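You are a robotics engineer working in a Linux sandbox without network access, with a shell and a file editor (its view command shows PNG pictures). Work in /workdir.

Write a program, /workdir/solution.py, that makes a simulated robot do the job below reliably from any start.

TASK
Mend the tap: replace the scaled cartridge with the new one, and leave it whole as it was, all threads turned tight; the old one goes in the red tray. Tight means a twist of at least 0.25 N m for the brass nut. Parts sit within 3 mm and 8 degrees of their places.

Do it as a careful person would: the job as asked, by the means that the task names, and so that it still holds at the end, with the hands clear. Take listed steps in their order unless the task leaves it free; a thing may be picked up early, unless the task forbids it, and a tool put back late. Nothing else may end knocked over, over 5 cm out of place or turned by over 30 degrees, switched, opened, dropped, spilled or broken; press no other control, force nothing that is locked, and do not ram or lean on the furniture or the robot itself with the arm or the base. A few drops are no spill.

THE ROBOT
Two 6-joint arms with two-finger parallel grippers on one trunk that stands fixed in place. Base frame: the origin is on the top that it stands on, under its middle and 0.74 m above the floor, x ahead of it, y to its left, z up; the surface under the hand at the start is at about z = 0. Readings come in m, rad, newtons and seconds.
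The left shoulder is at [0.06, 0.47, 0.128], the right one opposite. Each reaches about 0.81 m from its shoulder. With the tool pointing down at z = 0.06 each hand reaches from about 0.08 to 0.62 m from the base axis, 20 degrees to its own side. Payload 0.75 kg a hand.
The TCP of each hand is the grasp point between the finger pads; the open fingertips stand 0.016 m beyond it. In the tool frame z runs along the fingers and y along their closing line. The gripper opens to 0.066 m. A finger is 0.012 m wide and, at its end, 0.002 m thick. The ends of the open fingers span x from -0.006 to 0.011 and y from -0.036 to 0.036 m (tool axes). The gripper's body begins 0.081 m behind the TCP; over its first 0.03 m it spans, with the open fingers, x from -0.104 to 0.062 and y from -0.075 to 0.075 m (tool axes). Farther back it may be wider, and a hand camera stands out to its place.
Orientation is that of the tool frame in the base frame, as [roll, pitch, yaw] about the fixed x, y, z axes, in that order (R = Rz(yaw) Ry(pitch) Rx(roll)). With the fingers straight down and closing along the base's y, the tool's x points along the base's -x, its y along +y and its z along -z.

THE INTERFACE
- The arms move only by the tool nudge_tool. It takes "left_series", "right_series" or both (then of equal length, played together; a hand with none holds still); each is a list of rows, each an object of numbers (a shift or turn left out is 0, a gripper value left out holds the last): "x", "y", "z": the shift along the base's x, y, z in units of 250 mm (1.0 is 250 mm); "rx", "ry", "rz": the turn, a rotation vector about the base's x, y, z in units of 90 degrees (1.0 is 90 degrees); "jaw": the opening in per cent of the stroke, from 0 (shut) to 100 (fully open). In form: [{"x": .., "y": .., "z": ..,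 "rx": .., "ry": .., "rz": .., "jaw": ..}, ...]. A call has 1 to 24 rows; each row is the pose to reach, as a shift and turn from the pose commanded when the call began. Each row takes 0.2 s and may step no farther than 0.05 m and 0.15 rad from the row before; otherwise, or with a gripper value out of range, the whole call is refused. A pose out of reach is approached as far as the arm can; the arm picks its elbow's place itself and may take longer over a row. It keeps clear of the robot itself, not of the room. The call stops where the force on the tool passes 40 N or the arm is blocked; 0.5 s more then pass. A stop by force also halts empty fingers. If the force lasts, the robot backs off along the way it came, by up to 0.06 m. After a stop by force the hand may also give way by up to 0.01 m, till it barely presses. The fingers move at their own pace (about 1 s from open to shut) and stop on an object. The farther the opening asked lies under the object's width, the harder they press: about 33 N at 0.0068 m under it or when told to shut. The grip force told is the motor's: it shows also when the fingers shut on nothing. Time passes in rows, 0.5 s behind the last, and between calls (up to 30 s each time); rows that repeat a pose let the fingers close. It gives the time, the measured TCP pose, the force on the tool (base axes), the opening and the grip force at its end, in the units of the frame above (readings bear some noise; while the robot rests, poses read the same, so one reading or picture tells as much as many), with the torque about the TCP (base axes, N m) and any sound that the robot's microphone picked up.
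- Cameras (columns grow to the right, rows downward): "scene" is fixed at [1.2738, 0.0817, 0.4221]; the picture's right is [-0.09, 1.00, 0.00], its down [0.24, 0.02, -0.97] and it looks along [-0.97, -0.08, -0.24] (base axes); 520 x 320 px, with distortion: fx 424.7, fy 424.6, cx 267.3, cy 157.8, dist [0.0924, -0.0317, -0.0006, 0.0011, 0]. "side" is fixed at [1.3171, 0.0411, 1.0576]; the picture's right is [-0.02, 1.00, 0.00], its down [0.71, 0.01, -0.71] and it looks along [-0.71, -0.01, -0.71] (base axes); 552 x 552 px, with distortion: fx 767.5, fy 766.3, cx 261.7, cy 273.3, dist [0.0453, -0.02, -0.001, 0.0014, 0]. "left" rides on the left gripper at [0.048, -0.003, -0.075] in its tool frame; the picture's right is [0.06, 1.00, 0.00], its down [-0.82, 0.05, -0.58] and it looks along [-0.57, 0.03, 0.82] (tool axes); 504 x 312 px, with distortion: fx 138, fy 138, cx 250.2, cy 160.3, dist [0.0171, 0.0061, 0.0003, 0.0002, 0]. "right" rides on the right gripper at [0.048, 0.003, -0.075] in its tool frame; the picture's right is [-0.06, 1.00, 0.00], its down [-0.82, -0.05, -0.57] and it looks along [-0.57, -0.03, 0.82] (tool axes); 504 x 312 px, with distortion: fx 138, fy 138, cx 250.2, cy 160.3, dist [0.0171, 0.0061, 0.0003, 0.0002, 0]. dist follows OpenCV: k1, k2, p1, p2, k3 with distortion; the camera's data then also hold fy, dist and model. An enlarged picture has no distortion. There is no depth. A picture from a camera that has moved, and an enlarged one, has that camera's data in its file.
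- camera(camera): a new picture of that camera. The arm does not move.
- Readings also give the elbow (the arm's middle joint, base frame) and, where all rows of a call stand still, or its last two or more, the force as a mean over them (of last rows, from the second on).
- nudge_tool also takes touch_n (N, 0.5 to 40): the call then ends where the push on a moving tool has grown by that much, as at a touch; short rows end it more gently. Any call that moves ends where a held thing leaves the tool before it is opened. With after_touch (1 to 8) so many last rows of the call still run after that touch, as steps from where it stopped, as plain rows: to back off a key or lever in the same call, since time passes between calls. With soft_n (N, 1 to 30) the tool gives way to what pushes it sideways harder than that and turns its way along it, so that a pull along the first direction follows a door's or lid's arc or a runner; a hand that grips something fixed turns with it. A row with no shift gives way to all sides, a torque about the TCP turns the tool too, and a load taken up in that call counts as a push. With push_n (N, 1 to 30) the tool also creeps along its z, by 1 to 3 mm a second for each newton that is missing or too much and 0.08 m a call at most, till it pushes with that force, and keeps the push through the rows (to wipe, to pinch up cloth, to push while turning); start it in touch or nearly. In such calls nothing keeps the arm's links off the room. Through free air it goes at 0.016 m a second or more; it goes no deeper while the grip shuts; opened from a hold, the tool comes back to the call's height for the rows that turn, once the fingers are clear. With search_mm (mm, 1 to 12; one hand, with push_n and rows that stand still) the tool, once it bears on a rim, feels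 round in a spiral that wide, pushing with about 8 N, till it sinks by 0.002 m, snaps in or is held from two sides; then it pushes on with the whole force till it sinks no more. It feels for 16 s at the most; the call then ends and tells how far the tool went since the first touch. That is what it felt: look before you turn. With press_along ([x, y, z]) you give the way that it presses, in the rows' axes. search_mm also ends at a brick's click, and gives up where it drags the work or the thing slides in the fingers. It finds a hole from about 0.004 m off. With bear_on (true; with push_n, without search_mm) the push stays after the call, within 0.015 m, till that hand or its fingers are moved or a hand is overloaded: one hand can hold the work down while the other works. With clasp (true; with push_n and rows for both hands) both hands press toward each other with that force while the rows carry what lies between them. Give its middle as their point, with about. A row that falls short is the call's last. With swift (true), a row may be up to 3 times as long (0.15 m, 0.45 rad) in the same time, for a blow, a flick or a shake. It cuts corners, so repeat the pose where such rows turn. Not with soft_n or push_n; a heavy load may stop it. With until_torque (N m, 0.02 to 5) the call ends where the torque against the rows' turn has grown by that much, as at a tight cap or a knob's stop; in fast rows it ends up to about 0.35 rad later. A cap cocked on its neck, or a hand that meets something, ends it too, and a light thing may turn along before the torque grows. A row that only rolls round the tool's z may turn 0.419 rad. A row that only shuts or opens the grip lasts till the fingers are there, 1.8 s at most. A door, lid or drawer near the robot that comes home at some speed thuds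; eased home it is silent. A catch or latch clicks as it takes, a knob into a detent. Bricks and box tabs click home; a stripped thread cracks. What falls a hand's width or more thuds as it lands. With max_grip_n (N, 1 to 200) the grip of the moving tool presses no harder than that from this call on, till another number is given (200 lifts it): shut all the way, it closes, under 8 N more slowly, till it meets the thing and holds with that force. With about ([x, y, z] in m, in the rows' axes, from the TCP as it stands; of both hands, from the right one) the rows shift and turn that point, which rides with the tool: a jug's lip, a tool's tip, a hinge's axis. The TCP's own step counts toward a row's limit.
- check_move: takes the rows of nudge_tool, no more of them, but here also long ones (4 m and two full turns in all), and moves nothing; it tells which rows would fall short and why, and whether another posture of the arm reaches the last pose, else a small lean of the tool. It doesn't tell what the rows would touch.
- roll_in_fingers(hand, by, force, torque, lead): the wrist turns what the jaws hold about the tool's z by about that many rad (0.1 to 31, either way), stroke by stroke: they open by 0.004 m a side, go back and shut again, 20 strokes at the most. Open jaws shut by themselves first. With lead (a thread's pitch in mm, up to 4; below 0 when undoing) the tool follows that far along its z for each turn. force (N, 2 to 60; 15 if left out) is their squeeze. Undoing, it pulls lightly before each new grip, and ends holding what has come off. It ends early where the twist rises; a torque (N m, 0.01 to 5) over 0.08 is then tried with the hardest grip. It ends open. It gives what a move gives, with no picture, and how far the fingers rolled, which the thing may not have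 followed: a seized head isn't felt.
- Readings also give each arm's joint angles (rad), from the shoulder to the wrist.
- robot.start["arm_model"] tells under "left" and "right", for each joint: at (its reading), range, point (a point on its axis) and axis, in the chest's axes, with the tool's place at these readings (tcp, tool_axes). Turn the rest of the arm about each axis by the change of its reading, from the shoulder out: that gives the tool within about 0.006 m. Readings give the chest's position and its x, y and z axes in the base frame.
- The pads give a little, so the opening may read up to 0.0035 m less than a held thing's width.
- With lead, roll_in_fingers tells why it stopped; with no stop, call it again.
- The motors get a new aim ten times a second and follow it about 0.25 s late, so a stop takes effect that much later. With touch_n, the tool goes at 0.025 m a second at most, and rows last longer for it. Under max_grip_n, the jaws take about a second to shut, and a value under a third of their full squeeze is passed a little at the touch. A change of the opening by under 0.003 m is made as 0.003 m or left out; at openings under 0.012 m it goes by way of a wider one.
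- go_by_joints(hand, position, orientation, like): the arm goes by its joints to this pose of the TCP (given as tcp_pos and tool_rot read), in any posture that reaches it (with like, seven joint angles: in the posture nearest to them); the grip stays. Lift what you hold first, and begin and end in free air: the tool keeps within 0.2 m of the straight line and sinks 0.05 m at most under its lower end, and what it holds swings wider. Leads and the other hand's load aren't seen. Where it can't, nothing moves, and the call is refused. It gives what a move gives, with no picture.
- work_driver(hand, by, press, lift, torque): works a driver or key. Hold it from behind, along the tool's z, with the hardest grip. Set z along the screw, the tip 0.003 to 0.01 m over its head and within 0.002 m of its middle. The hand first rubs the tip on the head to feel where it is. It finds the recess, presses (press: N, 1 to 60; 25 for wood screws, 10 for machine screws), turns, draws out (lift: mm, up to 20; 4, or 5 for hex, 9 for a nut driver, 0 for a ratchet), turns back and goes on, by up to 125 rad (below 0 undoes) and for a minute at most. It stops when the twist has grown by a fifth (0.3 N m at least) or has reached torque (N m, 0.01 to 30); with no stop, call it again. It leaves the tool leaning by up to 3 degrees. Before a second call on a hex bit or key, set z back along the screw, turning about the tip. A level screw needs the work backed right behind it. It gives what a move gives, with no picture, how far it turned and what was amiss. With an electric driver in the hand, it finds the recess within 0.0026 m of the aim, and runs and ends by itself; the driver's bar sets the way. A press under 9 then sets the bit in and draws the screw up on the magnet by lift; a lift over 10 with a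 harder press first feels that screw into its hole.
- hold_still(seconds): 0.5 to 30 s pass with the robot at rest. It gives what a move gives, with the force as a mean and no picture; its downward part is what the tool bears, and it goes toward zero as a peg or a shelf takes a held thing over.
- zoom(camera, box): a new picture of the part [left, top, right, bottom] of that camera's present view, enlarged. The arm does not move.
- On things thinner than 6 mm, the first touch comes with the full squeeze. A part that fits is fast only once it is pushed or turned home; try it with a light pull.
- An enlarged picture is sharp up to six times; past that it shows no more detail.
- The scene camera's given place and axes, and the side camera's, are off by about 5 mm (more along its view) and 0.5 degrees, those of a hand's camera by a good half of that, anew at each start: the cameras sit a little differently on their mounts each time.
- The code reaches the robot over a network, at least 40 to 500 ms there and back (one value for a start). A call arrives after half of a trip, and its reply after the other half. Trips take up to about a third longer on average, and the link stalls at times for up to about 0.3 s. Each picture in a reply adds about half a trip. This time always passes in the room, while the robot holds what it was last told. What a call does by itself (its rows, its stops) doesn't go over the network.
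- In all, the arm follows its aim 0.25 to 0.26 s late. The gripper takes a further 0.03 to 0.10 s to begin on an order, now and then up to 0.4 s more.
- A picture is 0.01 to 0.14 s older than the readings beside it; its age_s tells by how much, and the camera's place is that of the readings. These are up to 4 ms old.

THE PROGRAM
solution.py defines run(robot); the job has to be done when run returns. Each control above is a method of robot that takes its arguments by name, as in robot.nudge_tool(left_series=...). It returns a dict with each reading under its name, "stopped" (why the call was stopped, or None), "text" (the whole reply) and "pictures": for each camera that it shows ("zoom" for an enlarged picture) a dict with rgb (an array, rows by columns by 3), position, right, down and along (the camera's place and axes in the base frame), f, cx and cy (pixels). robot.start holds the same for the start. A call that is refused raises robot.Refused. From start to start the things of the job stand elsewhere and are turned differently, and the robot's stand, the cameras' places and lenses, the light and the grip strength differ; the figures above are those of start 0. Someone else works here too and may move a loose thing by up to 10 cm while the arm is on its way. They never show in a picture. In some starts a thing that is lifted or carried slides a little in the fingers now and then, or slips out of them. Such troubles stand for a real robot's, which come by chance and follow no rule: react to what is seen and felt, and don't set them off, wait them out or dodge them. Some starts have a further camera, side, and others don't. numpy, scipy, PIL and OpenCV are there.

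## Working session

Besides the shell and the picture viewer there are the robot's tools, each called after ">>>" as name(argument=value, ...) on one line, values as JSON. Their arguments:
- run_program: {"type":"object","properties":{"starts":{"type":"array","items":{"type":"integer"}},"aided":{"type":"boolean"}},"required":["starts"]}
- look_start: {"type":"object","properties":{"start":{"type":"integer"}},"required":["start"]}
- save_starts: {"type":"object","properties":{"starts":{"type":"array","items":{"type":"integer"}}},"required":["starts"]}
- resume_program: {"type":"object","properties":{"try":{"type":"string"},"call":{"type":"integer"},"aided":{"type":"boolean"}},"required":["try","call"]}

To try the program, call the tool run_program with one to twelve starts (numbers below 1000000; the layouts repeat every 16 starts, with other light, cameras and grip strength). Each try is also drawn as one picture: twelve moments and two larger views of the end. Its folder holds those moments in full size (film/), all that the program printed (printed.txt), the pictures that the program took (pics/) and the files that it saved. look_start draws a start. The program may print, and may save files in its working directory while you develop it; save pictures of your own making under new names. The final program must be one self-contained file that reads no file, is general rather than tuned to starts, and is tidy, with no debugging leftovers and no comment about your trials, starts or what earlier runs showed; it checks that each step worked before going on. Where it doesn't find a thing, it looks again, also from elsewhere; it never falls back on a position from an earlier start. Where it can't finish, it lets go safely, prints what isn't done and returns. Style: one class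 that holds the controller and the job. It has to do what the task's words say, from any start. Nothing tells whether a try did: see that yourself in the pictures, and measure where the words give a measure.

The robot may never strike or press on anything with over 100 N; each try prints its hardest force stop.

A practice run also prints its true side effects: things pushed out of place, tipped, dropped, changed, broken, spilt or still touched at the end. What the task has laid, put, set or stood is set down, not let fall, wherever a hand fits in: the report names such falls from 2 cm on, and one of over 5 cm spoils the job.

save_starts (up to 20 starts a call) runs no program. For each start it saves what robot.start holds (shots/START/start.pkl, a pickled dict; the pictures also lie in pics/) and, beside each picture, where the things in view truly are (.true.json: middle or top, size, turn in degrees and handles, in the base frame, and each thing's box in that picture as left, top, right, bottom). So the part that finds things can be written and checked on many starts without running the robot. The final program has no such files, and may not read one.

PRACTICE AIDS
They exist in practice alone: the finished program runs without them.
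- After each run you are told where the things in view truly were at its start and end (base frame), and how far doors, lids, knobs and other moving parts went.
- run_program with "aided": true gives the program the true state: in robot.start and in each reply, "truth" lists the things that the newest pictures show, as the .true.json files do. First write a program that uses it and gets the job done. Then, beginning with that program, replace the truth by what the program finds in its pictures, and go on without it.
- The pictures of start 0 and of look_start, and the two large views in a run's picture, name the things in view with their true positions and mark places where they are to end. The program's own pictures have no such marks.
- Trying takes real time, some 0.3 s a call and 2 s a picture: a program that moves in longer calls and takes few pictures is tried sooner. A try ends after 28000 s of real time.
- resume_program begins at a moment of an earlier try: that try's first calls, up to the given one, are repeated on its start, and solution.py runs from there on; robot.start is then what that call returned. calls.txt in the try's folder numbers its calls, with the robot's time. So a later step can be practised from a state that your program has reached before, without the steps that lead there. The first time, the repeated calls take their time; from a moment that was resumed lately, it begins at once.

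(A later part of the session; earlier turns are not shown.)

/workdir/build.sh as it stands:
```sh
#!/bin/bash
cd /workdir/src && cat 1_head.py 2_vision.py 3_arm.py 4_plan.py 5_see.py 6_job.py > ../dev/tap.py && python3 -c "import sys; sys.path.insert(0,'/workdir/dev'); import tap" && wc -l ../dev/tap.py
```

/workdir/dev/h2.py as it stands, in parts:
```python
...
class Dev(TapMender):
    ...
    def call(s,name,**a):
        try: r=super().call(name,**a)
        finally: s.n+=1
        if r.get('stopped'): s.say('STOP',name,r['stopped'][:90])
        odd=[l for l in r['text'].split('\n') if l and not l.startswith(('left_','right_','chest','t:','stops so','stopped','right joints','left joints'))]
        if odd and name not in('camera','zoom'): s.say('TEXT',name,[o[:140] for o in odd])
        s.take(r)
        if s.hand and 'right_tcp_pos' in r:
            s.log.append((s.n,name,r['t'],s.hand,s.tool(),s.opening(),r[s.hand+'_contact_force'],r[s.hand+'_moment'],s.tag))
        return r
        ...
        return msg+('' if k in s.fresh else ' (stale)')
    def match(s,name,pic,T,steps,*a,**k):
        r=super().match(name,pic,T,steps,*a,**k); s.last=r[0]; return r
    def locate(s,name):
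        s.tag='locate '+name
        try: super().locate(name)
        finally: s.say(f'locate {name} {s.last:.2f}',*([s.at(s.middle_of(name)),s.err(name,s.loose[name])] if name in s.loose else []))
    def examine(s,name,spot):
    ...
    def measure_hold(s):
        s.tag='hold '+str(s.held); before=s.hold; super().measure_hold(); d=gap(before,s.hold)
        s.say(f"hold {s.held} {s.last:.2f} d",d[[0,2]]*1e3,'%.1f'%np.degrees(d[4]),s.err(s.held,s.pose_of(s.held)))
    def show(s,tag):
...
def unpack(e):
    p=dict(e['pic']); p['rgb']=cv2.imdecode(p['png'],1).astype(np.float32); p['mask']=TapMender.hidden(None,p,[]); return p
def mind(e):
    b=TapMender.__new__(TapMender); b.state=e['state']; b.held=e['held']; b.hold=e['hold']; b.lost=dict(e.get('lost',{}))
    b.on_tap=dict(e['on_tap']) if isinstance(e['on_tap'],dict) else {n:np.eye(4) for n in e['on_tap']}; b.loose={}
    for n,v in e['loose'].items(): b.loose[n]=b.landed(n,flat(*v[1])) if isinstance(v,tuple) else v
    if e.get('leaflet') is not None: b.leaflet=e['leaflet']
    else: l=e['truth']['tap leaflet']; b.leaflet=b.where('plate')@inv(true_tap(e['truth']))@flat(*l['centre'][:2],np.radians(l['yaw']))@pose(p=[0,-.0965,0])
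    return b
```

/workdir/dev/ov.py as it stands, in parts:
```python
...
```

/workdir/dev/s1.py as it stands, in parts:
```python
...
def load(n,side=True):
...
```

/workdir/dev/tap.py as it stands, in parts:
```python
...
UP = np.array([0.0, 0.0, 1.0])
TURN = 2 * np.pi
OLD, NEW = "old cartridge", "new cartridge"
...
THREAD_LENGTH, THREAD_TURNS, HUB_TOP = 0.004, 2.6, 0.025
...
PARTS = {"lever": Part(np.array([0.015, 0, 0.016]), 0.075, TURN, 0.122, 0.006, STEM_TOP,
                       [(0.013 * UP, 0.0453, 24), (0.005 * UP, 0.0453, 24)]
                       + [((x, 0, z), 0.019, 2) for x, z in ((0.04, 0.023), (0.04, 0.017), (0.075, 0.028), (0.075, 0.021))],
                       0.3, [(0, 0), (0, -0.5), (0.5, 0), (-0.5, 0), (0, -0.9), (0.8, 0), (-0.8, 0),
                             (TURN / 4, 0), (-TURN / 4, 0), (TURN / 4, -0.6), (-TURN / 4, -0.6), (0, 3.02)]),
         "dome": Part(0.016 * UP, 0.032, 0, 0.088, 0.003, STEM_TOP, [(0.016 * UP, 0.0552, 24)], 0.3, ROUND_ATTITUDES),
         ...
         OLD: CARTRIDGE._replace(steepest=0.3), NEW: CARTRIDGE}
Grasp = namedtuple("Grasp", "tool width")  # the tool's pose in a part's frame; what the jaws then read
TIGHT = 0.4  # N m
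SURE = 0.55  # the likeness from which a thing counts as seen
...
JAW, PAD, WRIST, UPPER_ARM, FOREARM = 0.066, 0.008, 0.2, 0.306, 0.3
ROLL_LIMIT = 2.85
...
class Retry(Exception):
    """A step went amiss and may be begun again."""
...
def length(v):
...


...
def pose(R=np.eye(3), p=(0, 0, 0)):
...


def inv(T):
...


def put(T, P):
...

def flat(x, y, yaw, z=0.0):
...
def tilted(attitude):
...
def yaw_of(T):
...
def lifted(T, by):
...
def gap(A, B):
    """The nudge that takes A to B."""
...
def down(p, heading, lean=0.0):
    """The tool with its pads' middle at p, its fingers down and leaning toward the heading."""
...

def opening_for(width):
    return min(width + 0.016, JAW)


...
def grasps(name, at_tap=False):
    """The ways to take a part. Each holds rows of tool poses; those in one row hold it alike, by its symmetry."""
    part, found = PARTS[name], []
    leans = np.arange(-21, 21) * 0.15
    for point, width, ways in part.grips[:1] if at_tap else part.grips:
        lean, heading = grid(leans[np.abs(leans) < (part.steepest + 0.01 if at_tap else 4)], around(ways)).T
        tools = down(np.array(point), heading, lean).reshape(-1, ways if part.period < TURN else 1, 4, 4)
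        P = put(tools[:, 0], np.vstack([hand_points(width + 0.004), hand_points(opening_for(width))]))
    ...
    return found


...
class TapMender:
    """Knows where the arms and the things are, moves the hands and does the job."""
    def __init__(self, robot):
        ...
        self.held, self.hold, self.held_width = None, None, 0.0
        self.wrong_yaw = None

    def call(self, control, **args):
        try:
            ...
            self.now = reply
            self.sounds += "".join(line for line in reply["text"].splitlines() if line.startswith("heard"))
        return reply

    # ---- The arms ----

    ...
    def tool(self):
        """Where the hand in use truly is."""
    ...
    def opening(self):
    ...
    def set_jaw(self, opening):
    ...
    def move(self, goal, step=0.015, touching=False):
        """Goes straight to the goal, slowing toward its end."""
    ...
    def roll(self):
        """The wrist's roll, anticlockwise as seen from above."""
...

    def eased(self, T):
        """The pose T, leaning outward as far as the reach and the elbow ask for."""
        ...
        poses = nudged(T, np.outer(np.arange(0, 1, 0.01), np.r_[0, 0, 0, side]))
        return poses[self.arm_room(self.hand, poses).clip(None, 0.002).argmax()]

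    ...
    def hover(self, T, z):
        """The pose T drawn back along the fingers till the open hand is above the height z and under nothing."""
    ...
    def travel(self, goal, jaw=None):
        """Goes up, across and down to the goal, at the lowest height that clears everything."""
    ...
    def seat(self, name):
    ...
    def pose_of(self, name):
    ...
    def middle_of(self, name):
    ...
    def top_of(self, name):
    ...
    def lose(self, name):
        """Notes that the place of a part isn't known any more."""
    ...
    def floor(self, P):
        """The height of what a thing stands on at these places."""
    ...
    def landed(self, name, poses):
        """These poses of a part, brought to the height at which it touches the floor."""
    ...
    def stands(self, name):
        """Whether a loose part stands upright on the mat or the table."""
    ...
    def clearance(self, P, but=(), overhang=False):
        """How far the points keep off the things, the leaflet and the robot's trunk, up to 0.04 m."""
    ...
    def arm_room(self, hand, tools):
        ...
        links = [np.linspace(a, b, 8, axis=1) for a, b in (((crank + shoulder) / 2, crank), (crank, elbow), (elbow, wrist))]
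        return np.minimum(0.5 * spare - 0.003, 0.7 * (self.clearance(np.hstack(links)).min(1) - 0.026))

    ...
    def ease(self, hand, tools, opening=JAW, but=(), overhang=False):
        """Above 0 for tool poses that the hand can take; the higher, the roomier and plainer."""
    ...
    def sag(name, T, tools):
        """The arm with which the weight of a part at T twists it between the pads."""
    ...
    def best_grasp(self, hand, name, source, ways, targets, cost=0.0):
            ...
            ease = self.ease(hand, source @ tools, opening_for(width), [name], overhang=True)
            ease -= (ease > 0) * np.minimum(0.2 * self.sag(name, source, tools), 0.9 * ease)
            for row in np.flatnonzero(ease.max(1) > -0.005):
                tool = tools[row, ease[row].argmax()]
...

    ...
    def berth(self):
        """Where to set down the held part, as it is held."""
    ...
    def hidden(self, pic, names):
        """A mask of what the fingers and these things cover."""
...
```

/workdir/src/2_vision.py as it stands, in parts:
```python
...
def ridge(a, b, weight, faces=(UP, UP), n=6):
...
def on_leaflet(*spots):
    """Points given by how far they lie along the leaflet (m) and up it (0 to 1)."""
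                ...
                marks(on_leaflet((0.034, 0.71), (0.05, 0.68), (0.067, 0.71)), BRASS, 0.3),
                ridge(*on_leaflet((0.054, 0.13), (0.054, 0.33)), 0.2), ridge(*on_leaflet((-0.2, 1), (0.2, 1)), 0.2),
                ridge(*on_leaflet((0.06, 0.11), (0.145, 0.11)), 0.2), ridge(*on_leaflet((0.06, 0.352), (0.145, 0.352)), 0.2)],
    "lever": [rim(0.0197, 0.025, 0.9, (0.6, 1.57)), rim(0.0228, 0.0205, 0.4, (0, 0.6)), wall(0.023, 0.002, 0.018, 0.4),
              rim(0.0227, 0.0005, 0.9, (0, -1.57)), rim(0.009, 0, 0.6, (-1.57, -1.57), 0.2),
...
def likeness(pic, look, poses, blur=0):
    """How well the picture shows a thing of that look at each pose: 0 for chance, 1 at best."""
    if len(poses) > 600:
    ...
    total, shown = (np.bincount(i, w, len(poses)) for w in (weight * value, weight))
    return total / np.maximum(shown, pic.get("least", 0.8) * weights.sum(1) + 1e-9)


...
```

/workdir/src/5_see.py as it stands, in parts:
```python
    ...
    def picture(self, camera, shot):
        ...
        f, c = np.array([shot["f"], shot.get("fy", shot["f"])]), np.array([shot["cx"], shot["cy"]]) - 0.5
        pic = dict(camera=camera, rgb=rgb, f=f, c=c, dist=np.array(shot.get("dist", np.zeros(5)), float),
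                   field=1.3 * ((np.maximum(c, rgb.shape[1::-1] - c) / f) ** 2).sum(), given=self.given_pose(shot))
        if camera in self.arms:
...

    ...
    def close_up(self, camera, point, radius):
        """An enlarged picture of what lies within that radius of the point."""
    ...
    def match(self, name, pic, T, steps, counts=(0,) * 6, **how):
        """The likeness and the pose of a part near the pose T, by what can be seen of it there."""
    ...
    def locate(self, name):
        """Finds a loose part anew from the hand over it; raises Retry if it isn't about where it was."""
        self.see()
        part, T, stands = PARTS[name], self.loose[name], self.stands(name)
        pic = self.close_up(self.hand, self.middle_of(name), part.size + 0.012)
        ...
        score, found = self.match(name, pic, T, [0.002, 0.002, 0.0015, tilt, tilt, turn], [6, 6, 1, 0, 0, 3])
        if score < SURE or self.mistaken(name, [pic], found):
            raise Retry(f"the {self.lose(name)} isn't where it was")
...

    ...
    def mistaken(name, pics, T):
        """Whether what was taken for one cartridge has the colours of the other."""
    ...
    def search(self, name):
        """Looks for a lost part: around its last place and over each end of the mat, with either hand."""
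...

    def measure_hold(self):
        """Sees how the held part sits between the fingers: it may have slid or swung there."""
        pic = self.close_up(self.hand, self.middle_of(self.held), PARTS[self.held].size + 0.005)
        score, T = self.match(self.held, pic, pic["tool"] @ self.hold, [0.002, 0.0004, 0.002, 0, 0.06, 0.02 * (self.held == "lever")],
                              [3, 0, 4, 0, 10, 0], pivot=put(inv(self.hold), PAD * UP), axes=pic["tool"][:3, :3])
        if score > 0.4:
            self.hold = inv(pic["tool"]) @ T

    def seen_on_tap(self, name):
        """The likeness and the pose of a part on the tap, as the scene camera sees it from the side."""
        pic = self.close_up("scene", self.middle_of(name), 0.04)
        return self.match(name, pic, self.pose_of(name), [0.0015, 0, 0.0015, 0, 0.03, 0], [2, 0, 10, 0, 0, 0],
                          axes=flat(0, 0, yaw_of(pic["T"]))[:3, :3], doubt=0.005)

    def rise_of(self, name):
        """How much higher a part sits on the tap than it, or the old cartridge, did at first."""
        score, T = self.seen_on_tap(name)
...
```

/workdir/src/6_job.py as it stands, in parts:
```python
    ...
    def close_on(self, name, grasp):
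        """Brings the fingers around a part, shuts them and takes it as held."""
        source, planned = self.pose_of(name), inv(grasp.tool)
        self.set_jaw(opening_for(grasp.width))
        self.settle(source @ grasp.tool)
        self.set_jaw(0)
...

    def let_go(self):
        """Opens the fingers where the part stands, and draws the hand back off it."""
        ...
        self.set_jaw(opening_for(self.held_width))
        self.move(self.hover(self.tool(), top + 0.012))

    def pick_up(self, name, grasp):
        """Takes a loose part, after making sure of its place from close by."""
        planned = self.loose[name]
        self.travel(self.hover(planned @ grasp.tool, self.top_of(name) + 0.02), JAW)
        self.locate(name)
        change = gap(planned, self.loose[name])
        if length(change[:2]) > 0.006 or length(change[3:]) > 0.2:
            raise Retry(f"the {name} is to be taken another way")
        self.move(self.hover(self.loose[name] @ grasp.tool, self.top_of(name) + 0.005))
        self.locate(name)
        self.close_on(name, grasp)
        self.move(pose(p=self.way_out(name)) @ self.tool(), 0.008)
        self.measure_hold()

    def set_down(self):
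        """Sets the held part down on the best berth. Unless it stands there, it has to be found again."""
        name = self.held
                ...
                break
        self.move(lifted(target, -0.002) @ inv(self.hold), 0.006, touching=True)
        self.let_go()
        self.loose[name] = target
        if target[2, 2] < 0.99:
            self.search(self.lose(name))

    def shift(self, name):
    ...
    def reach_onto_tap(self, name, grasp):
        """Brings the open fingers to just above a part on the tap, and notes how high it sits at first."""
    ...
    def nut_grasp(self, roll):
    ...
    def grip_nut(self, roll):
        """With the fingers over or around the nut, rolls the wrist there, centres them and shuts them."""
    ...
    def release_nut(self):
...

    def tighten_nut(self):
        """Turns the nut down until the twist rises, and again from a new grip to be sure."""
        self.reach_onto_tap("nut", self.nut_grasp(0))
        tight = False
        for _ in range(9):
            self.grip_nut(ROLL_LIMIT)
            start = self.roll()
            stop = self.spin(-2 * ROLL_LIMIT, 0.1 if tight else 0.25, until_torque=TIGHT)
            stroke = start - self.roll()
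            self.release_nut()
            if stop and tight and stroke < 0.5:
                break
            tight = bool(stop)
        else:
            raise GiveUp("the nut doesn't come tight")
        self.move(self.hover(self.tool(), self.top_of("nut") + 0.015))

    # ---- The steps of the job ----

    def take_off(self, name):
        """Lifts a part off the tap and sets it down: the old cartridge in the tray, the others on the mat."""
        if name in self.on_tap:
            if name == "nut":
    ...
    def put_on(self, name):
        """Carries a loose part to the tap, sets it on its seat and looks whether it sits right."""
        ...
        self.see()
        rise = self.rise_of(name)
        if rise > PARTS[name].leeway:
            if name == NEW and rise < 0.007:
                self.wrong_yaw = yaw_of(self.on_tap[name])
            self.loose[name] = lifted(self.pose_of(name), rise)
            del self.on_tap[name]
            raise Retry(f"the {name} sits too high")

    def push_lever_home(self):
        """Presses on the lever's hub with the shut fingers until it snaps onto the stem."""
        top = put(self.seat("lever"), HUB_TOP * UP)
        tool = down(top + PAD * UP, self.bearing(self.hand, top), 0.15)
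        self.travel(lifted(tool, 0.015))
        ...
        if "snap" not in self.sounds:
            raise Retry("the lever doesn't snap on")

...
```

```bash
cd /workdir && rm -rf src_031 && cp -r src src_031 && cat > dev/ed.py <<'E'
def sub(f,a,b,n=1):
    p=f'/workdir/src/{f}.py'; s=open(p).read(); assert s.count(a)>=1,(f,a); assert n!=1 or s.count(a)==1,(f,a,s.count(a)); open(p,'w').write(s.replace(a,b))
E
cd dev && python3 - <<'E'
from ed import sub
sub('2_vision','pic.get("least", 0.8)','pic["least"]')
sub('2_vision','''    """How well the picture shows a thing of that look at each pose: 0 for chance, 1 at best."""''',
'''    """How well the picture shows a thing of that look at each pose: 0 for chance, 1 at best. It is
    lower where less than the picture's least share of the thing would show."""''')
sub('2_vision','''                ridge(*on_leaflet((0.054, 0.13), (0.054, 0.33)), 0.2), ridge(*on_leaflet((-0.2, 1), (0.2, 1)), 0.2),
                ridge(*on_leaflet((0.06, 0.11), (0.145, 0.11)), 0.2), ridge(*on_leaflet((0.06, 0.352), (0.145, 0.352)), 0.2)],
''','''                *[ridge(*on_leaflet(a, b), 0.2) for a, b in (((0.054, 0.13), (0.054, 0.33)), ((0.06, 0.11), (0.145, 0.11)),
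                                                             ((0.06, 0.352), (0.145, 0.352)))],
                *[ridge(*on_leaflet(a, b), 0.35, n=12) for a, b in (((-0.2, 1), (0.2, 1)), ((-0.2, 0), (0.2, 0)),
                                                                    ((-0.212, 0.35), (-0.212, 1)), ((0.208, 0.3), (0.208, 1)))]],
''')
sub('5_see','dist=np.array(shot.get("dist", np.zeros(5)), float),\n','dist=np.array(shot.get("dist", np.zeros(5)), float), least=0.8,\n')
sub('1_head','''        tools = down(np.array(point), heading, lean).reshape(''','''        shy = 0.006 * np.abs(np.sin(lean)) * np.cos(lean)  # so that the corner of a leaning fingertip goes no deeper
        tools = down(point + np.outer(shy, UP), heading, lean).reshape(''')
s=open('/workdir/src/5_see.py').read(); a=s.index('    def measure_hold'); b=s.index('    def seen_on_tap')
open('/workdir/src/5_see.py','w').write(s[:a]+'''    def measure_hold(self):
        """Sees how the held part sits between the fingers. It may have slid there, and the lever's hub may have
        rolled; that it has swung is believed only if that fits clearly better."""
        name, spin = self.held, 0.03 * (self.held == "lever")
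        for _ in range(3):
            pic = dict(self.close_up(self.hand, self.middle_of(name), min(PARTS[name].size, 0.035) + 0.005), least=0.4)
            slid, swung = (self.match(name, pic, pic["tool"] @ self.hold, [0.002, 0.0004, 0.002, 0, swing, spin], [3, 0, 5, 0, swings, 2],
                                      pivot=put(inv(self.hold), PAD * UP), axes=pic["tool"][:3, :3])
                           for swing, swings in ((0.015 * (not spin), 0), (0.06, 10)))
            (score, T), before = swung if swung[0] > slid[0] + 0.04 else slid, self.hold
            if score > 0.45:
                self.hold = inv(pic["tool"]) @ T
            if length(gap(before, self.hold)[:3]) < 0.007:
                break

'''+s[b:])
sub('5_see','''        if score < SURE or self.mistaken(name, [pic], found):''','''        if 0.3 < score < 0.75 and name == "lever":  # it also stays when tipped onto its handle
            tipped = self.match(name, pic, self.landed(name, found @ pose(tilted((0, 0.45)))), [0.002] * 3 + [0.04] * 3, [4, 4, 2, 0, 0, 4])
            score, found = tipped if tipped[0] > score + 0.05 else (score, found)
        if score < SURE or self.mistaken(name, [pic], found):''')
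sub('4_plan','''            ease -= (ease > 0) * np.minimum(0.2 * self.sag(name, source, tools), 0.9 * ease)
''','''            unseen = 0.003 * np.abs(tools[..., 0, 1]) * (name == "lever")  # a finger would hide the handle
            ease -= (ease > 0) * np.minimum(0.2 * self.sag(name, source, tools) + unseen, 0.9 * ease)
''')
sub('4_plan','''        return np.minimum(0.5 * spare - 0.003, 0.7 * (self.clearance(np.hstack(links)).min(1) - 0.026))''',
'''        room = self.clearance(np.hstack(links)).min(1) - self.arm_radius
        return np.min([0.5 * spare - 0.003, 0.7 * room, 2 * room], 0)''')
sub('3_arm','''        self.wrong_yaw = None
''','''        self.arm_radius, self.wrong_yaw, self.nut_turned = 0.026, None, 0.0
''')
sub('3_arm','''if line.startswith("heard"))
''','''if line.startswith("heard"))
            if "leant on" in reply["text"]:
                self.arm_radius = min(self.arm_radius + 0.004, 0.034)
''')
sub('3_arm','''    def eased(self, T):''','''    def eased(self, T, room=0.002):''')
sub('3_arm','''poses).clip(None, 0.002).argmax()]''','''poses).clip(None, room).argmax()]''')
sub('6_job','''            self.set_jaw(opening_for(grasp.width))
            self.move(self.hover(self.tool(), self.top_of(name)))''','''            self.set_jaw(opening_for(max(self.opening(), grasp.width)))
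            self.move(self.hover(self.tool(), self.top_of(name)))''')
sub('6_job','''        planned = self.loose[name]
        self.travel(self.hover(planned @ grasp.tool, self.top_of(name) + 0.02), JAW)
        self.locate(name)
        change = gap(planned, self.loose[name])
        if length(change[:2]) > 0.006 or length(change[3:]) > 0.2:
            raise Retry(f"the {name} is to be taken another way")
        self.move(self.hover(self.loose[name] @ grasp.tool, self.top_of(name) + 0.005))
        self.locate(name)
        self.close_on(name, grasp)
''','''        def ease():
            return self.ease(self.hand, (self.loose[name] @ grasp.tool)[None], opening_for(grasp.width), [name], True)[0]

        planned = min(ease(), 0)
        for height in (0.02, 0.005):
            self.travel(self.hover(self.loose[name] @ grasp.tool, self.top_of(name) + height), JAW)
            self.locate(name)
            if ease() < planned - 0.003:
                raise Retry(f"the {name} is to be taken another way")
        self.close_on(name, grasp)
''')
sub('6_job','''        """Sets the held part down on the best berth. Unless it stands there, it has to be found again."""''','''        """Sets the held part down on the best berth, and looks how it has come to rest."""''')
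sub('6_job','''        self.move(lifted(target, -0.002) @ inv(self.hold), 0.006, touching=True)
        self.let_go()
        self.loose[name] = target
        if target[2, 2] < 0.99:
            self.search(self.lose(name))
''','''        self.move(self.eased(lifted(target, -0.002) @ inv(self.hold), -0.003), 0.006, touching=True)
        self.let_go()
        self.loose[name] = target
        if target[2, 2] < 0.99:
            self.search(self.lose(name))
        else:
            self.locate(name)
''')
sub('6_job','''        self.move(self.hover(self.tool(), top + 0.012))
''','''        self.move(self.hover(self.tool(), top + 0.012))
        self.set_jaw(JAW)
''')
s=open('/workdir/src/6_job.py').read(); a=s.index('    def tighten_nut'); b=s.index('    # ---- The steps')
open('/workdir/src/6_job.py','w').write(s[:a]+'''    def tighten_nut(self):
        """Turns the nut down until the twist rises, and again from a new grip to be sure. If it
        hasn't run down its whole thread by then, it comes off to be set on anew."""
        if "nut" not in self.on_tap:
            self.put_on("nut")
        self.reach_onto_tap("nut", self.nut_grasp(0))
        stopped = tight = False
        while not tight and self.nut_turned < 3 * THREAD_TURNS * TURN:
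            self.grip_nut(ROLL_LIMIT)
            start, again = self.roll(), stopped
            stopped = bool(self.spin(-2 * ROLL_LIMIT, 0.1 if again else 0.25, until_torque=TIGHT))
            stroke = start - self.roll()
            self.nut_turned += stroke
            tight = stopped and again and stroke < 0.5
            self.release_nut()
        self.move(self.hover(self.tool(), self.top_of("nut") + 0.015))
        if not tight or self.nut_turned < THREAD_TURNS * TURN:
            self.nut_turned = 0.0
            self.take_off("nut")
            raise Retry("the nut didn't run down its thread")

'''+s[b:])
sub('6_job','''        rise = self.rise_of(name)
        if rise > PARTS[name].leeway:
            if name == NEW and rise < 0.007:
                self.wrong_yaw = yaw_of(self.on_tap[name])
            self.loose[name] = lifted(self.pose_of(name), rise)
            del self.on_tap[name]
            raise Retry(f"the {name} sits too high")
''','''        self.check_seat(name, PARTS[name].leeway)

    def check_seat(self, name, leeway):
        """Looks whether a part is down on its seat; if it isn't, it counts as loose again."""
        rise = self.rise_of(name)
        if rise > leeway:
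            if name == NEW and rise < 0.007:
                self.wrong_yaw = yaw_of(self.on_tap[name])
            self.loose[name] = lifted(self.pose_of(name), rise)
            del self.on_tap[name]
            raise Retry(f"the {name} sits too high")
''')
sub('6_job','''        top = put(self.seat("lever"), HUB_TOP * UP)
''','''        if "lever" not in self.on_tap:
            self.put_on("lever")
        top = put(self.seat("lever"), HUB_TOP * UP)
''')
sub('6_job','''            raise Retry("the lever doesn't snap on")''','''            self.check_seat("lever", 0.001)''')
E
cd .. && ./build.sh; grep -h "seen lever\|seen nut\|seen dome\|seen new" runs/031_*/full.txt | awk '{print $4,$5,$6,$7,$8}' | sort | tr '\n' ';'; grep -h "spin -" runs/031_start8/full.txt | cut -c1-130; grep -A12 "push_lever" runs/031_start8/full.txt | cut -c1-150
```

```text
1750 ../dev/tap.py
dome 0.55 rise -0.7 tilt;dome 0.59 rise -0.6 tilt;dome 0.60 rise -0.1 tilt;dome 0.63 rise 0.9 tilt;dome 0.64 rise -0.4 tilt;dome 0.64 rise 0.6 tilt;dome 0.65 rise -0.1 tilt;dome 0.69 rise -0.3 tilt;dome 0.70 rise 0.5 tilt;dome 0.71 rise -0.3 tilt;dome 0.71 rise -0.8 tilt;dome 0.71 rise 0.5 tilt;dome 0.71 rise 0.6 tilt;dome 0.71 rise 1.3 tilt;dome 0.73 rise -0.5 tilt;dome 0.73 rise 0.1 tilt;lever 0.62 rise 1.3 tilt;lever 0.66 rise -0.5 tilt;lever 0.67 rise 0.9 tilt;lever 0.70 rise -0.9 tilt;lever 0.72 rise -0.5 tilt;lever 0.72 rise 1.3 tilt;lever 0.73 rise -0.9 tilt;lever 0.73 rise 1.4 tilt;lever 0.76 rise 1.1 tilt;lever 0.76 rise 1.9 tilt;lever 0.77 rise -0.1 tilt;lever 0.77 rise -0.2 tilt;lever 0.77 rise -0.6 tilt;lever 0.77 rise 1.2 tilt;lever 0.78 rise 0.1 tilt;new cartridge 0.52 rise 3.3;new cartridge 0.55 rise 4.1;new cartridge 0.56 rise -0.5;new cartridge 0.57 rise 0.3;new cartridge 0.58 rise -0.2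;new cartridge 0.60 rise 0.4;new cartridge 0.60 rise 3.7;new cartridge 0.61 rise -0.3;new cartridge 0.61 rise 0.4;new cartridge 0.65 rise -0.3;new cartridge 0.65 rise 4.1;new cartridge 0.67 rise 0.5;nut 0.68 rise 3.7 tilt;nut 0.70 rise -0.7 tilt;nut 0.73 rise 3.4 tilt;nut 0.75 rise -0.2 tilt;nut 0.75 rise 0.5 tilt;nut 0.75 rise 4.0 tilt;nut 0.76 rise 0.2 tilt;nut 0.76 rise 0.3 tilt;nut 0.76 rise 4.9 tilt;nut 0.77 rise -0.3 tilt;nut 0.77 rise 4.0 tilt;nut 0.80 rise 0.0 tilt;nut 0.80 rise 4.7 tilt;nut 0.80 rise 5.0 tilt;nut 0.81 rise 0.4 tilt;nut 0.82 rise 4.3 tilt;[370 658s] spin -5.70 r [  1.4  -0.8 112.1] tilt [0.1 0.2] hd 106 F [0.9, 2.0, -0.6] Mz 0.09 w 0.0485
[378 674s] spin -5.69 r [  0.9   0.4 114.5] tilt [-0.1  0.1] hd 106 F [3.3, 4.1, 4.6] Mz 0.07 w 0.0488
[387 692s] spin -5.69 r [  1.2  -0.9 113.2] tilt [ 0.1 -0.3] hd 106 F [3.4, 4.9, 1.5] Mz 0.05 w 0.0485
[397 709s] spin -3.35 r [  5.1   5.6 110.2] tilt [0.3 1.7] hd -119 F [-10.2, -7.9, 6.8] Mz -0.73 w 0.0474
[407 722s] spin -0.08 r [  1.2   1.3 112.6] tilt [0.1 0.4] hd 65 F [-1.3, -0.7, -0.4] Mz -0.55 w 0.0485
[488 846s] ===== push_lever_home
[494 861s] TEXT nudge_tool ['heard: snap']
[495 863s] bore 24 r [ -1.2   3.6 161.8] tilt [-1.4 -7.4] hd -93 F [1.8, 1.9, 0.9] Mz -0.03 w 0.0
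[496 864s] ===== stand_aside
The tap is mended.
```

```bash
cd /workdir/dev && export OMP_NUM_THREADS=1 OPENBLAS_NUM_THREADS=1 && python3 - <<'E'
from ed import sub
sub('6_job','''        self.check_seat(name, PARTS[name].leeway)

    def check_seat(self, name, leeway):
        """Looks whether a part is down on its seat; if it isn't, it counts as loose again."""
        rise = self.rise_of(name)
        if rise > leeway:
''','''        rise = self.rise_of(name)
        if rise > PARTS[name].leeway:
''')
sub('6_job','''            self.check_seat("lever", 0.001)''','''            self.take_off("lever")
            raise Retry("the lever didn't snap on")''')
sub('h2','x','x',0) if 0 else None
s=open('h2.py').read()
s=s.replace("p['mask']=TapMender.hidden(None,p,[]); return p","p['mask']=TapMender.hidden(None,p,[]); p['least']=.8; return p").replace("b.state=e['state'];","b.state=e['state']; b.arm_radius=.026;")
s=s.replace("def match(s,name,pic,T,steps,*a,**k):\n        r=super().match(name,pic,T,steps,*a,**k); s.last=r[0]; return r","def match(s,name,pic,T,steps,*a,**k):\n        r=super().match(name,pic,T,steps,*a,**k); s.last=r[0]; s.lasts=getattr(s,'lasts',[])[-5:]+[round(float(r[0]),2)]; return r")
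s=s.replace("s.tag='locate '+name\n","s.tag='locate '+name; s.lasts=[]\n").replace("f'locate {name} {s.last:.2f}'","f'locate {name} {s.lasts}'").replace("before=s.hold; super().measure_hold()","before=s.hold; s.lasts=[]; super().measure_hold()").replace("{s.held} {s.last:.2f} d","{s.held} {s.lasts} d")
s=s.replace("odd=[l for l in r['text'].split('\\n') if l and not l.startswith(('left_',","odd=[l for l in r['text'].split('\\n') if l and not l.startswith(('hardest press','left_',")
open('h2.py','w').write(s)
E
../build.sh; cat > l1.py <<'E'
# replay locate on recorded pictures
from ov import *
for f in sorted(sum([glob.glob('../runs/'+a+'/data.pkl') for a in sys.argv[2:]],[])):
  out=[]
  for e in pickle.load(open(f,'rb')):
    if e['kind']=='zoom' and e['tag']=='locate '+sys.argv[1]:
        nm=sys.argv[1]; b=mind(e); b.__class__=Dev; b.aided=True; b.truth=e['truth']; b.fresh=e['fresh']; b.n=e['n']; b.now={}; b.hand='right'; p=unpack(e); b.see=lambda:0; b.close_up=lambda *a:p
        try: b.locate(nm)
        except Retry as x: print(x)
E
python3 l1.py lever 031_start1 031_start9 031_start15
```

```text
1747 ../dev/tap.py
[351 0s] locate lever [0.62, 0.79] [125  96  23] tilt 31/26 err [ 1.3  0.7 -4.3] yaw -2
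[354 0s] locate lever [0.6, 0.74] [126  94  22] tilt 27/26 err [ 0.8  1.8 -4. ] yaw -1
[357 0s] locate lever [0.61, 0.74] [126  95  23] tilt 34/26 err [ 1.6  2.1 -5.3] yaw -3
[398 0s] locate lever [0.59, 0.82] [131 102  26] tilt 25/26 err [-2.8 -0.9  0.1] yaw 0
[401 0s] locate lever [0.67, 0.85] [131 102  26] tilt 27/26 err [-2.2 -1.  -0.6] yaw 1
[404 0s] locate lever [0.66, 0.84] [131 101  23] tilt 30/26 err [-1.2 -0.5 -4.3] yaw 0
[432 0s] locate lever [0.72, 0.66] [208  85  24] tilt 0/0 err [-1.9 -1.4 -0.8] yaw 2
[436 0s] locate lever [0.68, 0.7] [208  84  25] tilt 0/0 err [-1.2 -0.6  0.2] yaw 2
[439 0s] locate lever [0.7, 0.71] [206  84  25] tilt 0/0 err [ 0.2 -0.9  0.2] yaw 1
[467 0s] locate lever [0.72, 0.39] [198  87  25] tilt 26/26 err [-2.2 -2.2 -1.5] yaw 1
[470 0s] locate lever [0.74, 0.39] [198  87  25] tilt 26/26 err [-2.2 -1.9 -1.4] yaw 1
[359 0s] locate lever [0.85] [-213  161   17] tilt 0/0 err [ 1.9 -0.7  0.1] yaw 1
[362 0s] locate lever [0.87] [-213  161   17] tilt 0/0 err [ 1.6 -0.8  0.1] yaw 0
[365 0s] locate lever [0.82] [-213  162   17] tilt 0/0 err [ 1.  -0.9  0.6] yaw 1
[419 0s] locate lever [0.63, 0.69] [229  59  19] tilt 29/25 err [-1.1  9.4 -8.4] yaw -1
[422 0s] locate lever [0.6, 0.73] [223  63  25] tilt 24/25 err [ 0.3  1.  -0.2] yaw 1
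[425 0s] locate lever [0.65, 0.7] [226  61  24] tilt 0/25 err [2.3 3.6 7.9] yaw 9
[428 0s] locate lever [0.56, 0.68] [222  65  24] tilt 29/25 err [-1.2  0.  -2.9] yaw -3
[455 0s] locate lever [0.59, 0.65] [156  60  20] tilt 19/0 err [ -0.2   0.8 -10.7] yaw -2
[458 0s] locate lever [0.74, 0.64] [156  60  23] tilt 0/0 err [-0.7  1.1 -1.9] yaw 0
[461 0s] locate lever [0.84] [156  61  22] tilt 0/0 err [-1.5  1.1 -2.2] yaw 1
[464 0s] locate lever [0.78] [156  61  21] tilt 0/0 err [-1.2  0.9 -3.4] yaw -0
[485 0s] locate lever [0.61, 0.74] [161  91  22] tilt 21/26 err [ 1.7 -0.1 -1.9] yaw 1
[488 0s] locate lever [0.57, 0.74] [162  94  25] tilt 24/26 err [-0.8 -1.4 -1. ] yaw 1
[491 0s] locate lever [0.56, 0.68] [163  95  24] tilt 28/26 err [-0.6 -0.3 -2.7] yaw -2
[494 0s] locate lever [0.53, 0.69] [163  91  21] tilt 26/26 err [ 1.5  1.9 -4.8] yaw 1
[513 0s] locate lever [0.83] [162  95  26] tilt 25/26 err [-1.1 -2.5  0.6] yaw 2
[516 0s] locate lever [0.83] [161  95  25] tilt 25/26 err [-0.5 -2.8  0.1] yaw 1
[538 0s] locate lever [0.7, 0.74] [168  82  19] tilt 0/0 err [ 2.9 -0.8 -5.2] yaw 0
[541 0s] locate lever [0.71, 0.73] [168  83  19] tilt 0/0 err [ 3.2 -1.  -5.8] yaw -0
[544 0s] locate lever [0.74, 0.75] [171  84  21] tilt 0/0 err [ 0.3 -0.1 -3. ] yaw -0
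```

```bash
cd /workdir/dev && export OMP_NUM_THREADS=1 OPENBLAS_NUM_THREADS=1 && python3 - <<'E'
s=open('/workdir/src/5_see.py').read(); a=s.index('        part, T, stands = PARTS'); b=s.index('        if score < SURE or self.mistaken')
open('/workdir/src/5_see.py','w').write(s[:a]+'''        part, T = PARTS[name], self.loose[name]
        pic = self.close_up(self.hand, self.middle_of(name), part.size + 0.012)
        if not self.stands(name):
            score, found = self.match(name, pic, T, [0.002, 0.002, 0.0015, 0.03, 0.03, 0.1], [6, 6, 1, 0, 0, 3])
        else:
            T = flat(*T[:2, 3], yaw_of(T), self.floor(T[:3, 3]))
            search = [0.002, 0.002, 0.0003, 0, 0, 0.1 * (part.period > 0)], [7, 7, 0, 0, 0, 3]
            score, found = self.match(name, pic, T, *search)
            if name == "lever":
                tipped = self.match(name, pic, T @ TIPPED, *search)
                score, found = tipped if tipped[0] > score + 0.03 else (score, found)
'''+s[b:])
from ed import sub
sub('1_head','''def opening_for(width):''','''def opening_for(width):''')
sub('1_head','''Grasp = namedtuple(''','''# The lever also stays when tipped onto its handle.
TIPPED = np.array([[0.9, 0, 0.436, 0.002], [0, 1, 0, 0], [-0.436, 0, 0.9, 0.01], [0, 0, 0, 1]])
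Grasp = namedtuple(''')
E
../build.sh; python3 l1.py lever 031_start1 031_start9 031_start15; python3 l1.py 'new cartridge' '031_*' | cut -d' ' -f5,9- | tr '\n' ';';  python3 l1.py 'dome' '031_*' | cut -d' ' -f5,9- | tr '\n' ';'
```

```text
1753 ../dev/tap.py
[351 0s] locate lever [0.6, 0.75] [125  97  26] tilt 26/26 err [-0.4 -0.1 -0.2] yaw -2
[354 0s] locate lever [0.61, 0.67] [125  97  26] tilt 26/26 err [ 0.4 -1.4 -0.2] yaw 1
[357 0s] locate lever [0.63, 0.7] [124  98  26] tilt 26/26 err [-0.1 -1.9 -0.2] yaw -0
[398 0s] locate lever [0.58, 0.8] [131 102  26] tilt 26/26 err [-2.6 -0.4 -0.4] yaw -1
[401 0s] locate lever [0.65, 0.83] [131 102  26] tilt 26/26 err [-2.4 -1.4 -0.2] yaw 2
[404 0s] locate lever [0.68, 0.83] [131 103  26] tilt 26/26 err [-2.6 -2.7 -0. ] yaw 3
[432 0s] locate lever [0.72, 0.55] [208  86  24] tilt 0/0 err [-1.6 -1.7 -0.4] yaw 2
[436 0s] locate lever [0.68, 0.62] [208  84  24] tilt 0/0 err [-1.2 -0.3 -0.5] yaw 1
[439 0s] locate lever [0.7, 0.61] [207  83  24] tilt 0/0 err [ 0.3 -0.3 -0.5] yaw 0
[467 0s] locate lever [0.72] [198  87  25] tilt 26/26 err [-2.2 -2.2 -1.5] yaw 1
[470 0s] locate lever [0.74] [198  87  25] tilt 26/26 err [-2.2 -1.9 -1.4] yaw 1
[359 0s] locate lever [0.84, 0.61] [-213  161   16] tilt 0/0 err [ 1.9 -0.7 -0.3] yaw 1
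[362 0s] locate lever [0.87, 0.62] [-213  161   16] tilt 0/0 err [ 1.6 -0.8 -0.5] yaw 0
[365 0s] locate lever [0.81, 0.55] [-212  162   16] tilt 0/0 err [ 0.6 -0.7 -0.4] yaw -0
[419 0s] locate lever [0.6, 0.64] [227  61  26] tilt 26/25 err [-1.1  5.  -0.2] yaw -1
[422 0s] locate lever [0.6, 0.69] [221  64  26] tilt 26/25 err [ 0.3 -0.4 -0.2] yaw -3
[425 0s] locate lever [0.65, 0.7] [222  64  26] tilt 26/25 err [-0.1  0.3 -0.2] yaw -2
[428 0s] locate lever [0.58, 0.69] [221  65  26] tilt 26/25 err [-0.2 -1.6 -0.3] yaw -2
[455 0s] locate lever [0.78, 0.58] [156  61  24] tilt 0/0 err [-1.7  0.3 -0.2] yaw 1
[458 0s] locate lever [0.74, 0.62] [156  61  24] tilt 0/0 err [-1.6  0.8 -0.5] yaw 0
[461 0s] locate lever [0.82, 0.59] [157  62  24] tilt 0/0 err [-2.6  0.7 -0.7] yaw 1
[464 0s] locate lever [0.76, 0.56] [157  62  24] tilt 0/0 err [-3.2  1.3 -0.6] yaw 1
[485 0s] locate lever [0.59, 0.69] [162  94  25] tilt 26/26 err [-0.  -0.1 -0.7] yaw -1
[488 0s] locate lever [0.57, 0.73] [163  95  25] tilt 26/26 err [-1.1 -1.  -0.6] yaw 1
[491 0s] locate lever [0.54, 0.67] [162  95  26] tilt 26/26 err [-1.2 -1.6 -0.2] yaw 0
[494 0s] locate lever [0.53, 0.67] [163  95  26] tilt 26/26 err [-1.3 -1.4 -0.4] yaw 0
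[513 0s] locate lever [0.83] [162  95  26] tilt 25/26 err [-1.1 -2.5  0.6] yaw 2
[516 0s] locate lever [0.83] [161  95  25] tilt 25/26 err [-0.5 -2.8  0.1] yaw 1
[538 0s] locate lever [0.68, 0.57] [170  85  24] tilt 0/0 err [ 0.4 -1.5 -0.5] yaw 0
[541 0s] locate lever [0.69, 0.63] [171  85  24] tilt 0/0 err [-0.4 -0.7 -0.5] yaw 0
[544 0s] locate lever [0.75, 0.7] [171  85  24] tilt 0/0 err [-0.3 -0.5 -0.6] yaw -0
cartridge  35] tilt 0/0 err [-0.1 -1.5 -0. ] yaw -2;cartridge  35] tilt 0/0 err [ 0.3 -1.   0. ] yaw 1;cartridge  3  35] tilt 0/0 err [ 0.4 -1.9 -0.4] yaw -2;cartridge  3  35] tilt 0/0 err [ 0.5 -2.2 -0.2] yaw -2;cartridge -111   35] tilt 0/0 err [-1.5  2.1 -0.1] yaw -2;cartridge -111   35] tilt 0/0 err [-1.6  2.   0. ] yaw -1;cartridge -111   35] tilt 0/0 err [-1.8  2.1 -0.1] yaw -2;cartridge;where;cartridge 53  35] tilt 0/0 err [ 0.6 -2.  -0. ] yaw 4;cartridge 53  35] tilt 0/0 err [ 0.5 -2.1  0. ] yaw 3;cartridge 0   1 105] tilt 1/0 err [-0.3 -0.4  0.3] yaw -1;cartridge 0   1 105] tilt 2/0 err [-0.2 -0.3  0.3] yaw 1;cartridge  35] tilt 0/0 err [0.5 0.6 0.1] yaw -1;cartridge  35] tilt 0/0 err [0.8 0.4 0. ] yaw -0;cartridge 83  35] tilt 0/0 err [-1.3 -1.7 -0. ] yaw 0;cartridge 83  35] tilt 0/0 err [-1.5 -1.8 -0.1] yaw 2;cartridge 85  35] tilt 0/0 err [-0.3 -2.  -0. ] yaw -1;cartridge 85  35] tilt 0/0 err [-0.4 -2.1 -0.1] yaw -2;cartridge   0 105] tilt 0/2 err [ 0.3 -0.  -0.5] yaw -0;cartridge 0   0 104] tilt 1/2 err [ 0.1  0.2 -0.8] yaw 2;cartridge -166   14] tilt 88/90 err [-1.9  1.3 -2.5];cartridge -166   14] tilt 88/90 err [-1.9  1.4 -2.5];cartridge -166   14] tilt 92/90 err [-1.7  0.9 -3. ];cartridge 83  35] tilt 0/0 err [-0.1 -2.8 -0. ] yaw -2;cartridge 83  35] tilt 0/0 err [-0.3 -2.8 -0. ] yaw -1;cartridge  35] tilt 0/0 err [ 1. -0. -0.] yaw 2;cartridge  35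] tilt 0/0 err [ 1.4 -0.3 -0. ] yaw 4;cartridge  34] tilt 0/0 err [ 1.5  0.3 -0.7] yaw 3;cartridge  35] tilt 0/0 err [ 1.1 -0.1  0.1] yaw 0;cartridge  35] tilt 0/0 err [ 1.2 -0.  -0.1] yaw -0;cartridge;where;cartridge -182   19] tilt 93/90 err [-0.2  2.   1.1];cartridge -182   19] tilt 96/90 err [-0.4  1.8  0.4];cartridge 84  35] tilt 0/0 err [ 0.5 -0.4 -0.2] yaw -1;cartridge 84  35] tilt 0/0 err [ 0.3 -0.6 -0. ] yaw -1;cartridge 0   0 105] tilt 1/0 err [-0.3  0.4  0.1] yaw -1;cartridge 0  -1 104] tilt 1/0 err [-0.1  0.9 -0.6] yaw 0;cartridge -100   35] tilt 0/0 err [-3.2  1.   0.1] yaw 2;cartridge -100   35] tilt 0/0 err [-3.2  1.1 -0. ] yaw 3;cartridge -100   35] tilt 0/0 err [-2.9  0.8  0. ] yaw 3;cartridge;where;cartridge -2  35] tilt 0/0 err [ 0.2 -0.8 -0.1] yaw 1;cartridge -2  35] tilt 0/0 err [ 0.2 -0.9 -0. ] yaw -0;cartridge 0   0 105] tilt 1/2 err [-0.2  0.8 -0.4] yaw -1;cartridge 0   0 105] tilt 1/2 err [-0.5  0.5  0.1] yaw -4;cartridge -165   16] tilt 88/90 err [-0.5  1.3 -1.3];cartridge -165   14] tilt 90/90 err [-0.9  1.3 -3.3];cartridge -165   15] tilt 91/90 err [-0.7  1.6 -2.2];cartridge -173   26] tilt 30/32 err [ 0.7  0.6 -1.7];cartridge -173   26] tilt 30/32 err [ 0.1  1.4 -1.6];cartridge -5  35] tilt 0/0 err [-0.3 -1.3 -0.1] yaw -4;cartridge -5  35] tilt 0/0 err [-0.5 -1.2  0.1] yaw 1;[0.82]  24] tilt 0/0 err [-0.4 -0.6 -0.1];[0.82]  24] tilt 0/0 err [-0.3 -0.7 -0.1];[0.83]  24] tilt 0/0 err [-0.5 -0.8 -0. ];[0.85]  24] tilt 0/0 err [-0.3 -0.9  0.1];[0.85]  24] tilt 0/0 err [-0.3 -0.3  0. ];[0.85]  24] tilt 0/0 err [-0.3 -0.5  0. ];[0.77]  24] tilt 0/0 err [-0.1 -1.7  0.1];[0.76]  24] tilt 0/0 err [-0.  -1.3  0.2];[0.84]  24] tilt 0/0 err [-0.5 -0.7 -0. ];[0.87]  24] tilt 0/0 err [-0.9 -0.9 -0. ];[0.86]  24] tilt 0/0 err [-1.3  0.1 -0.1];[0.88]  24] tilt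 0/0 err [-1.5 -0.2 -0.1];[0.79]  19] tilt 160/162 err [-0.4 -0.1 -2.2];[0.85]  21] tilt 160/162 err [-0.3 -0.6 -0.1];[0.73] 36] tilt 90/90 err [-1.1  0.2  0.4];[0.73] 36] tilt 90/90 err [-1.6  0.3 -0.3];[0.85]  24] tilt 0/0 err [-0.8 -1.7  0. ];[0.84]  24] tilt 0/0 err [-0.5 -1.9  0.2];[0.75]  24] tilt 0/0 err [-0.4 -2.7  0. ];[0.73]  24] tilt 0/0 err [-0.5 -2.3  0. ];[0.79]  24] tilt 0/0 err [-0.9 -0.2 -0.2];[0.82]  24] tilt 0/0 err [-0.9 -0.3 -0.1];
```

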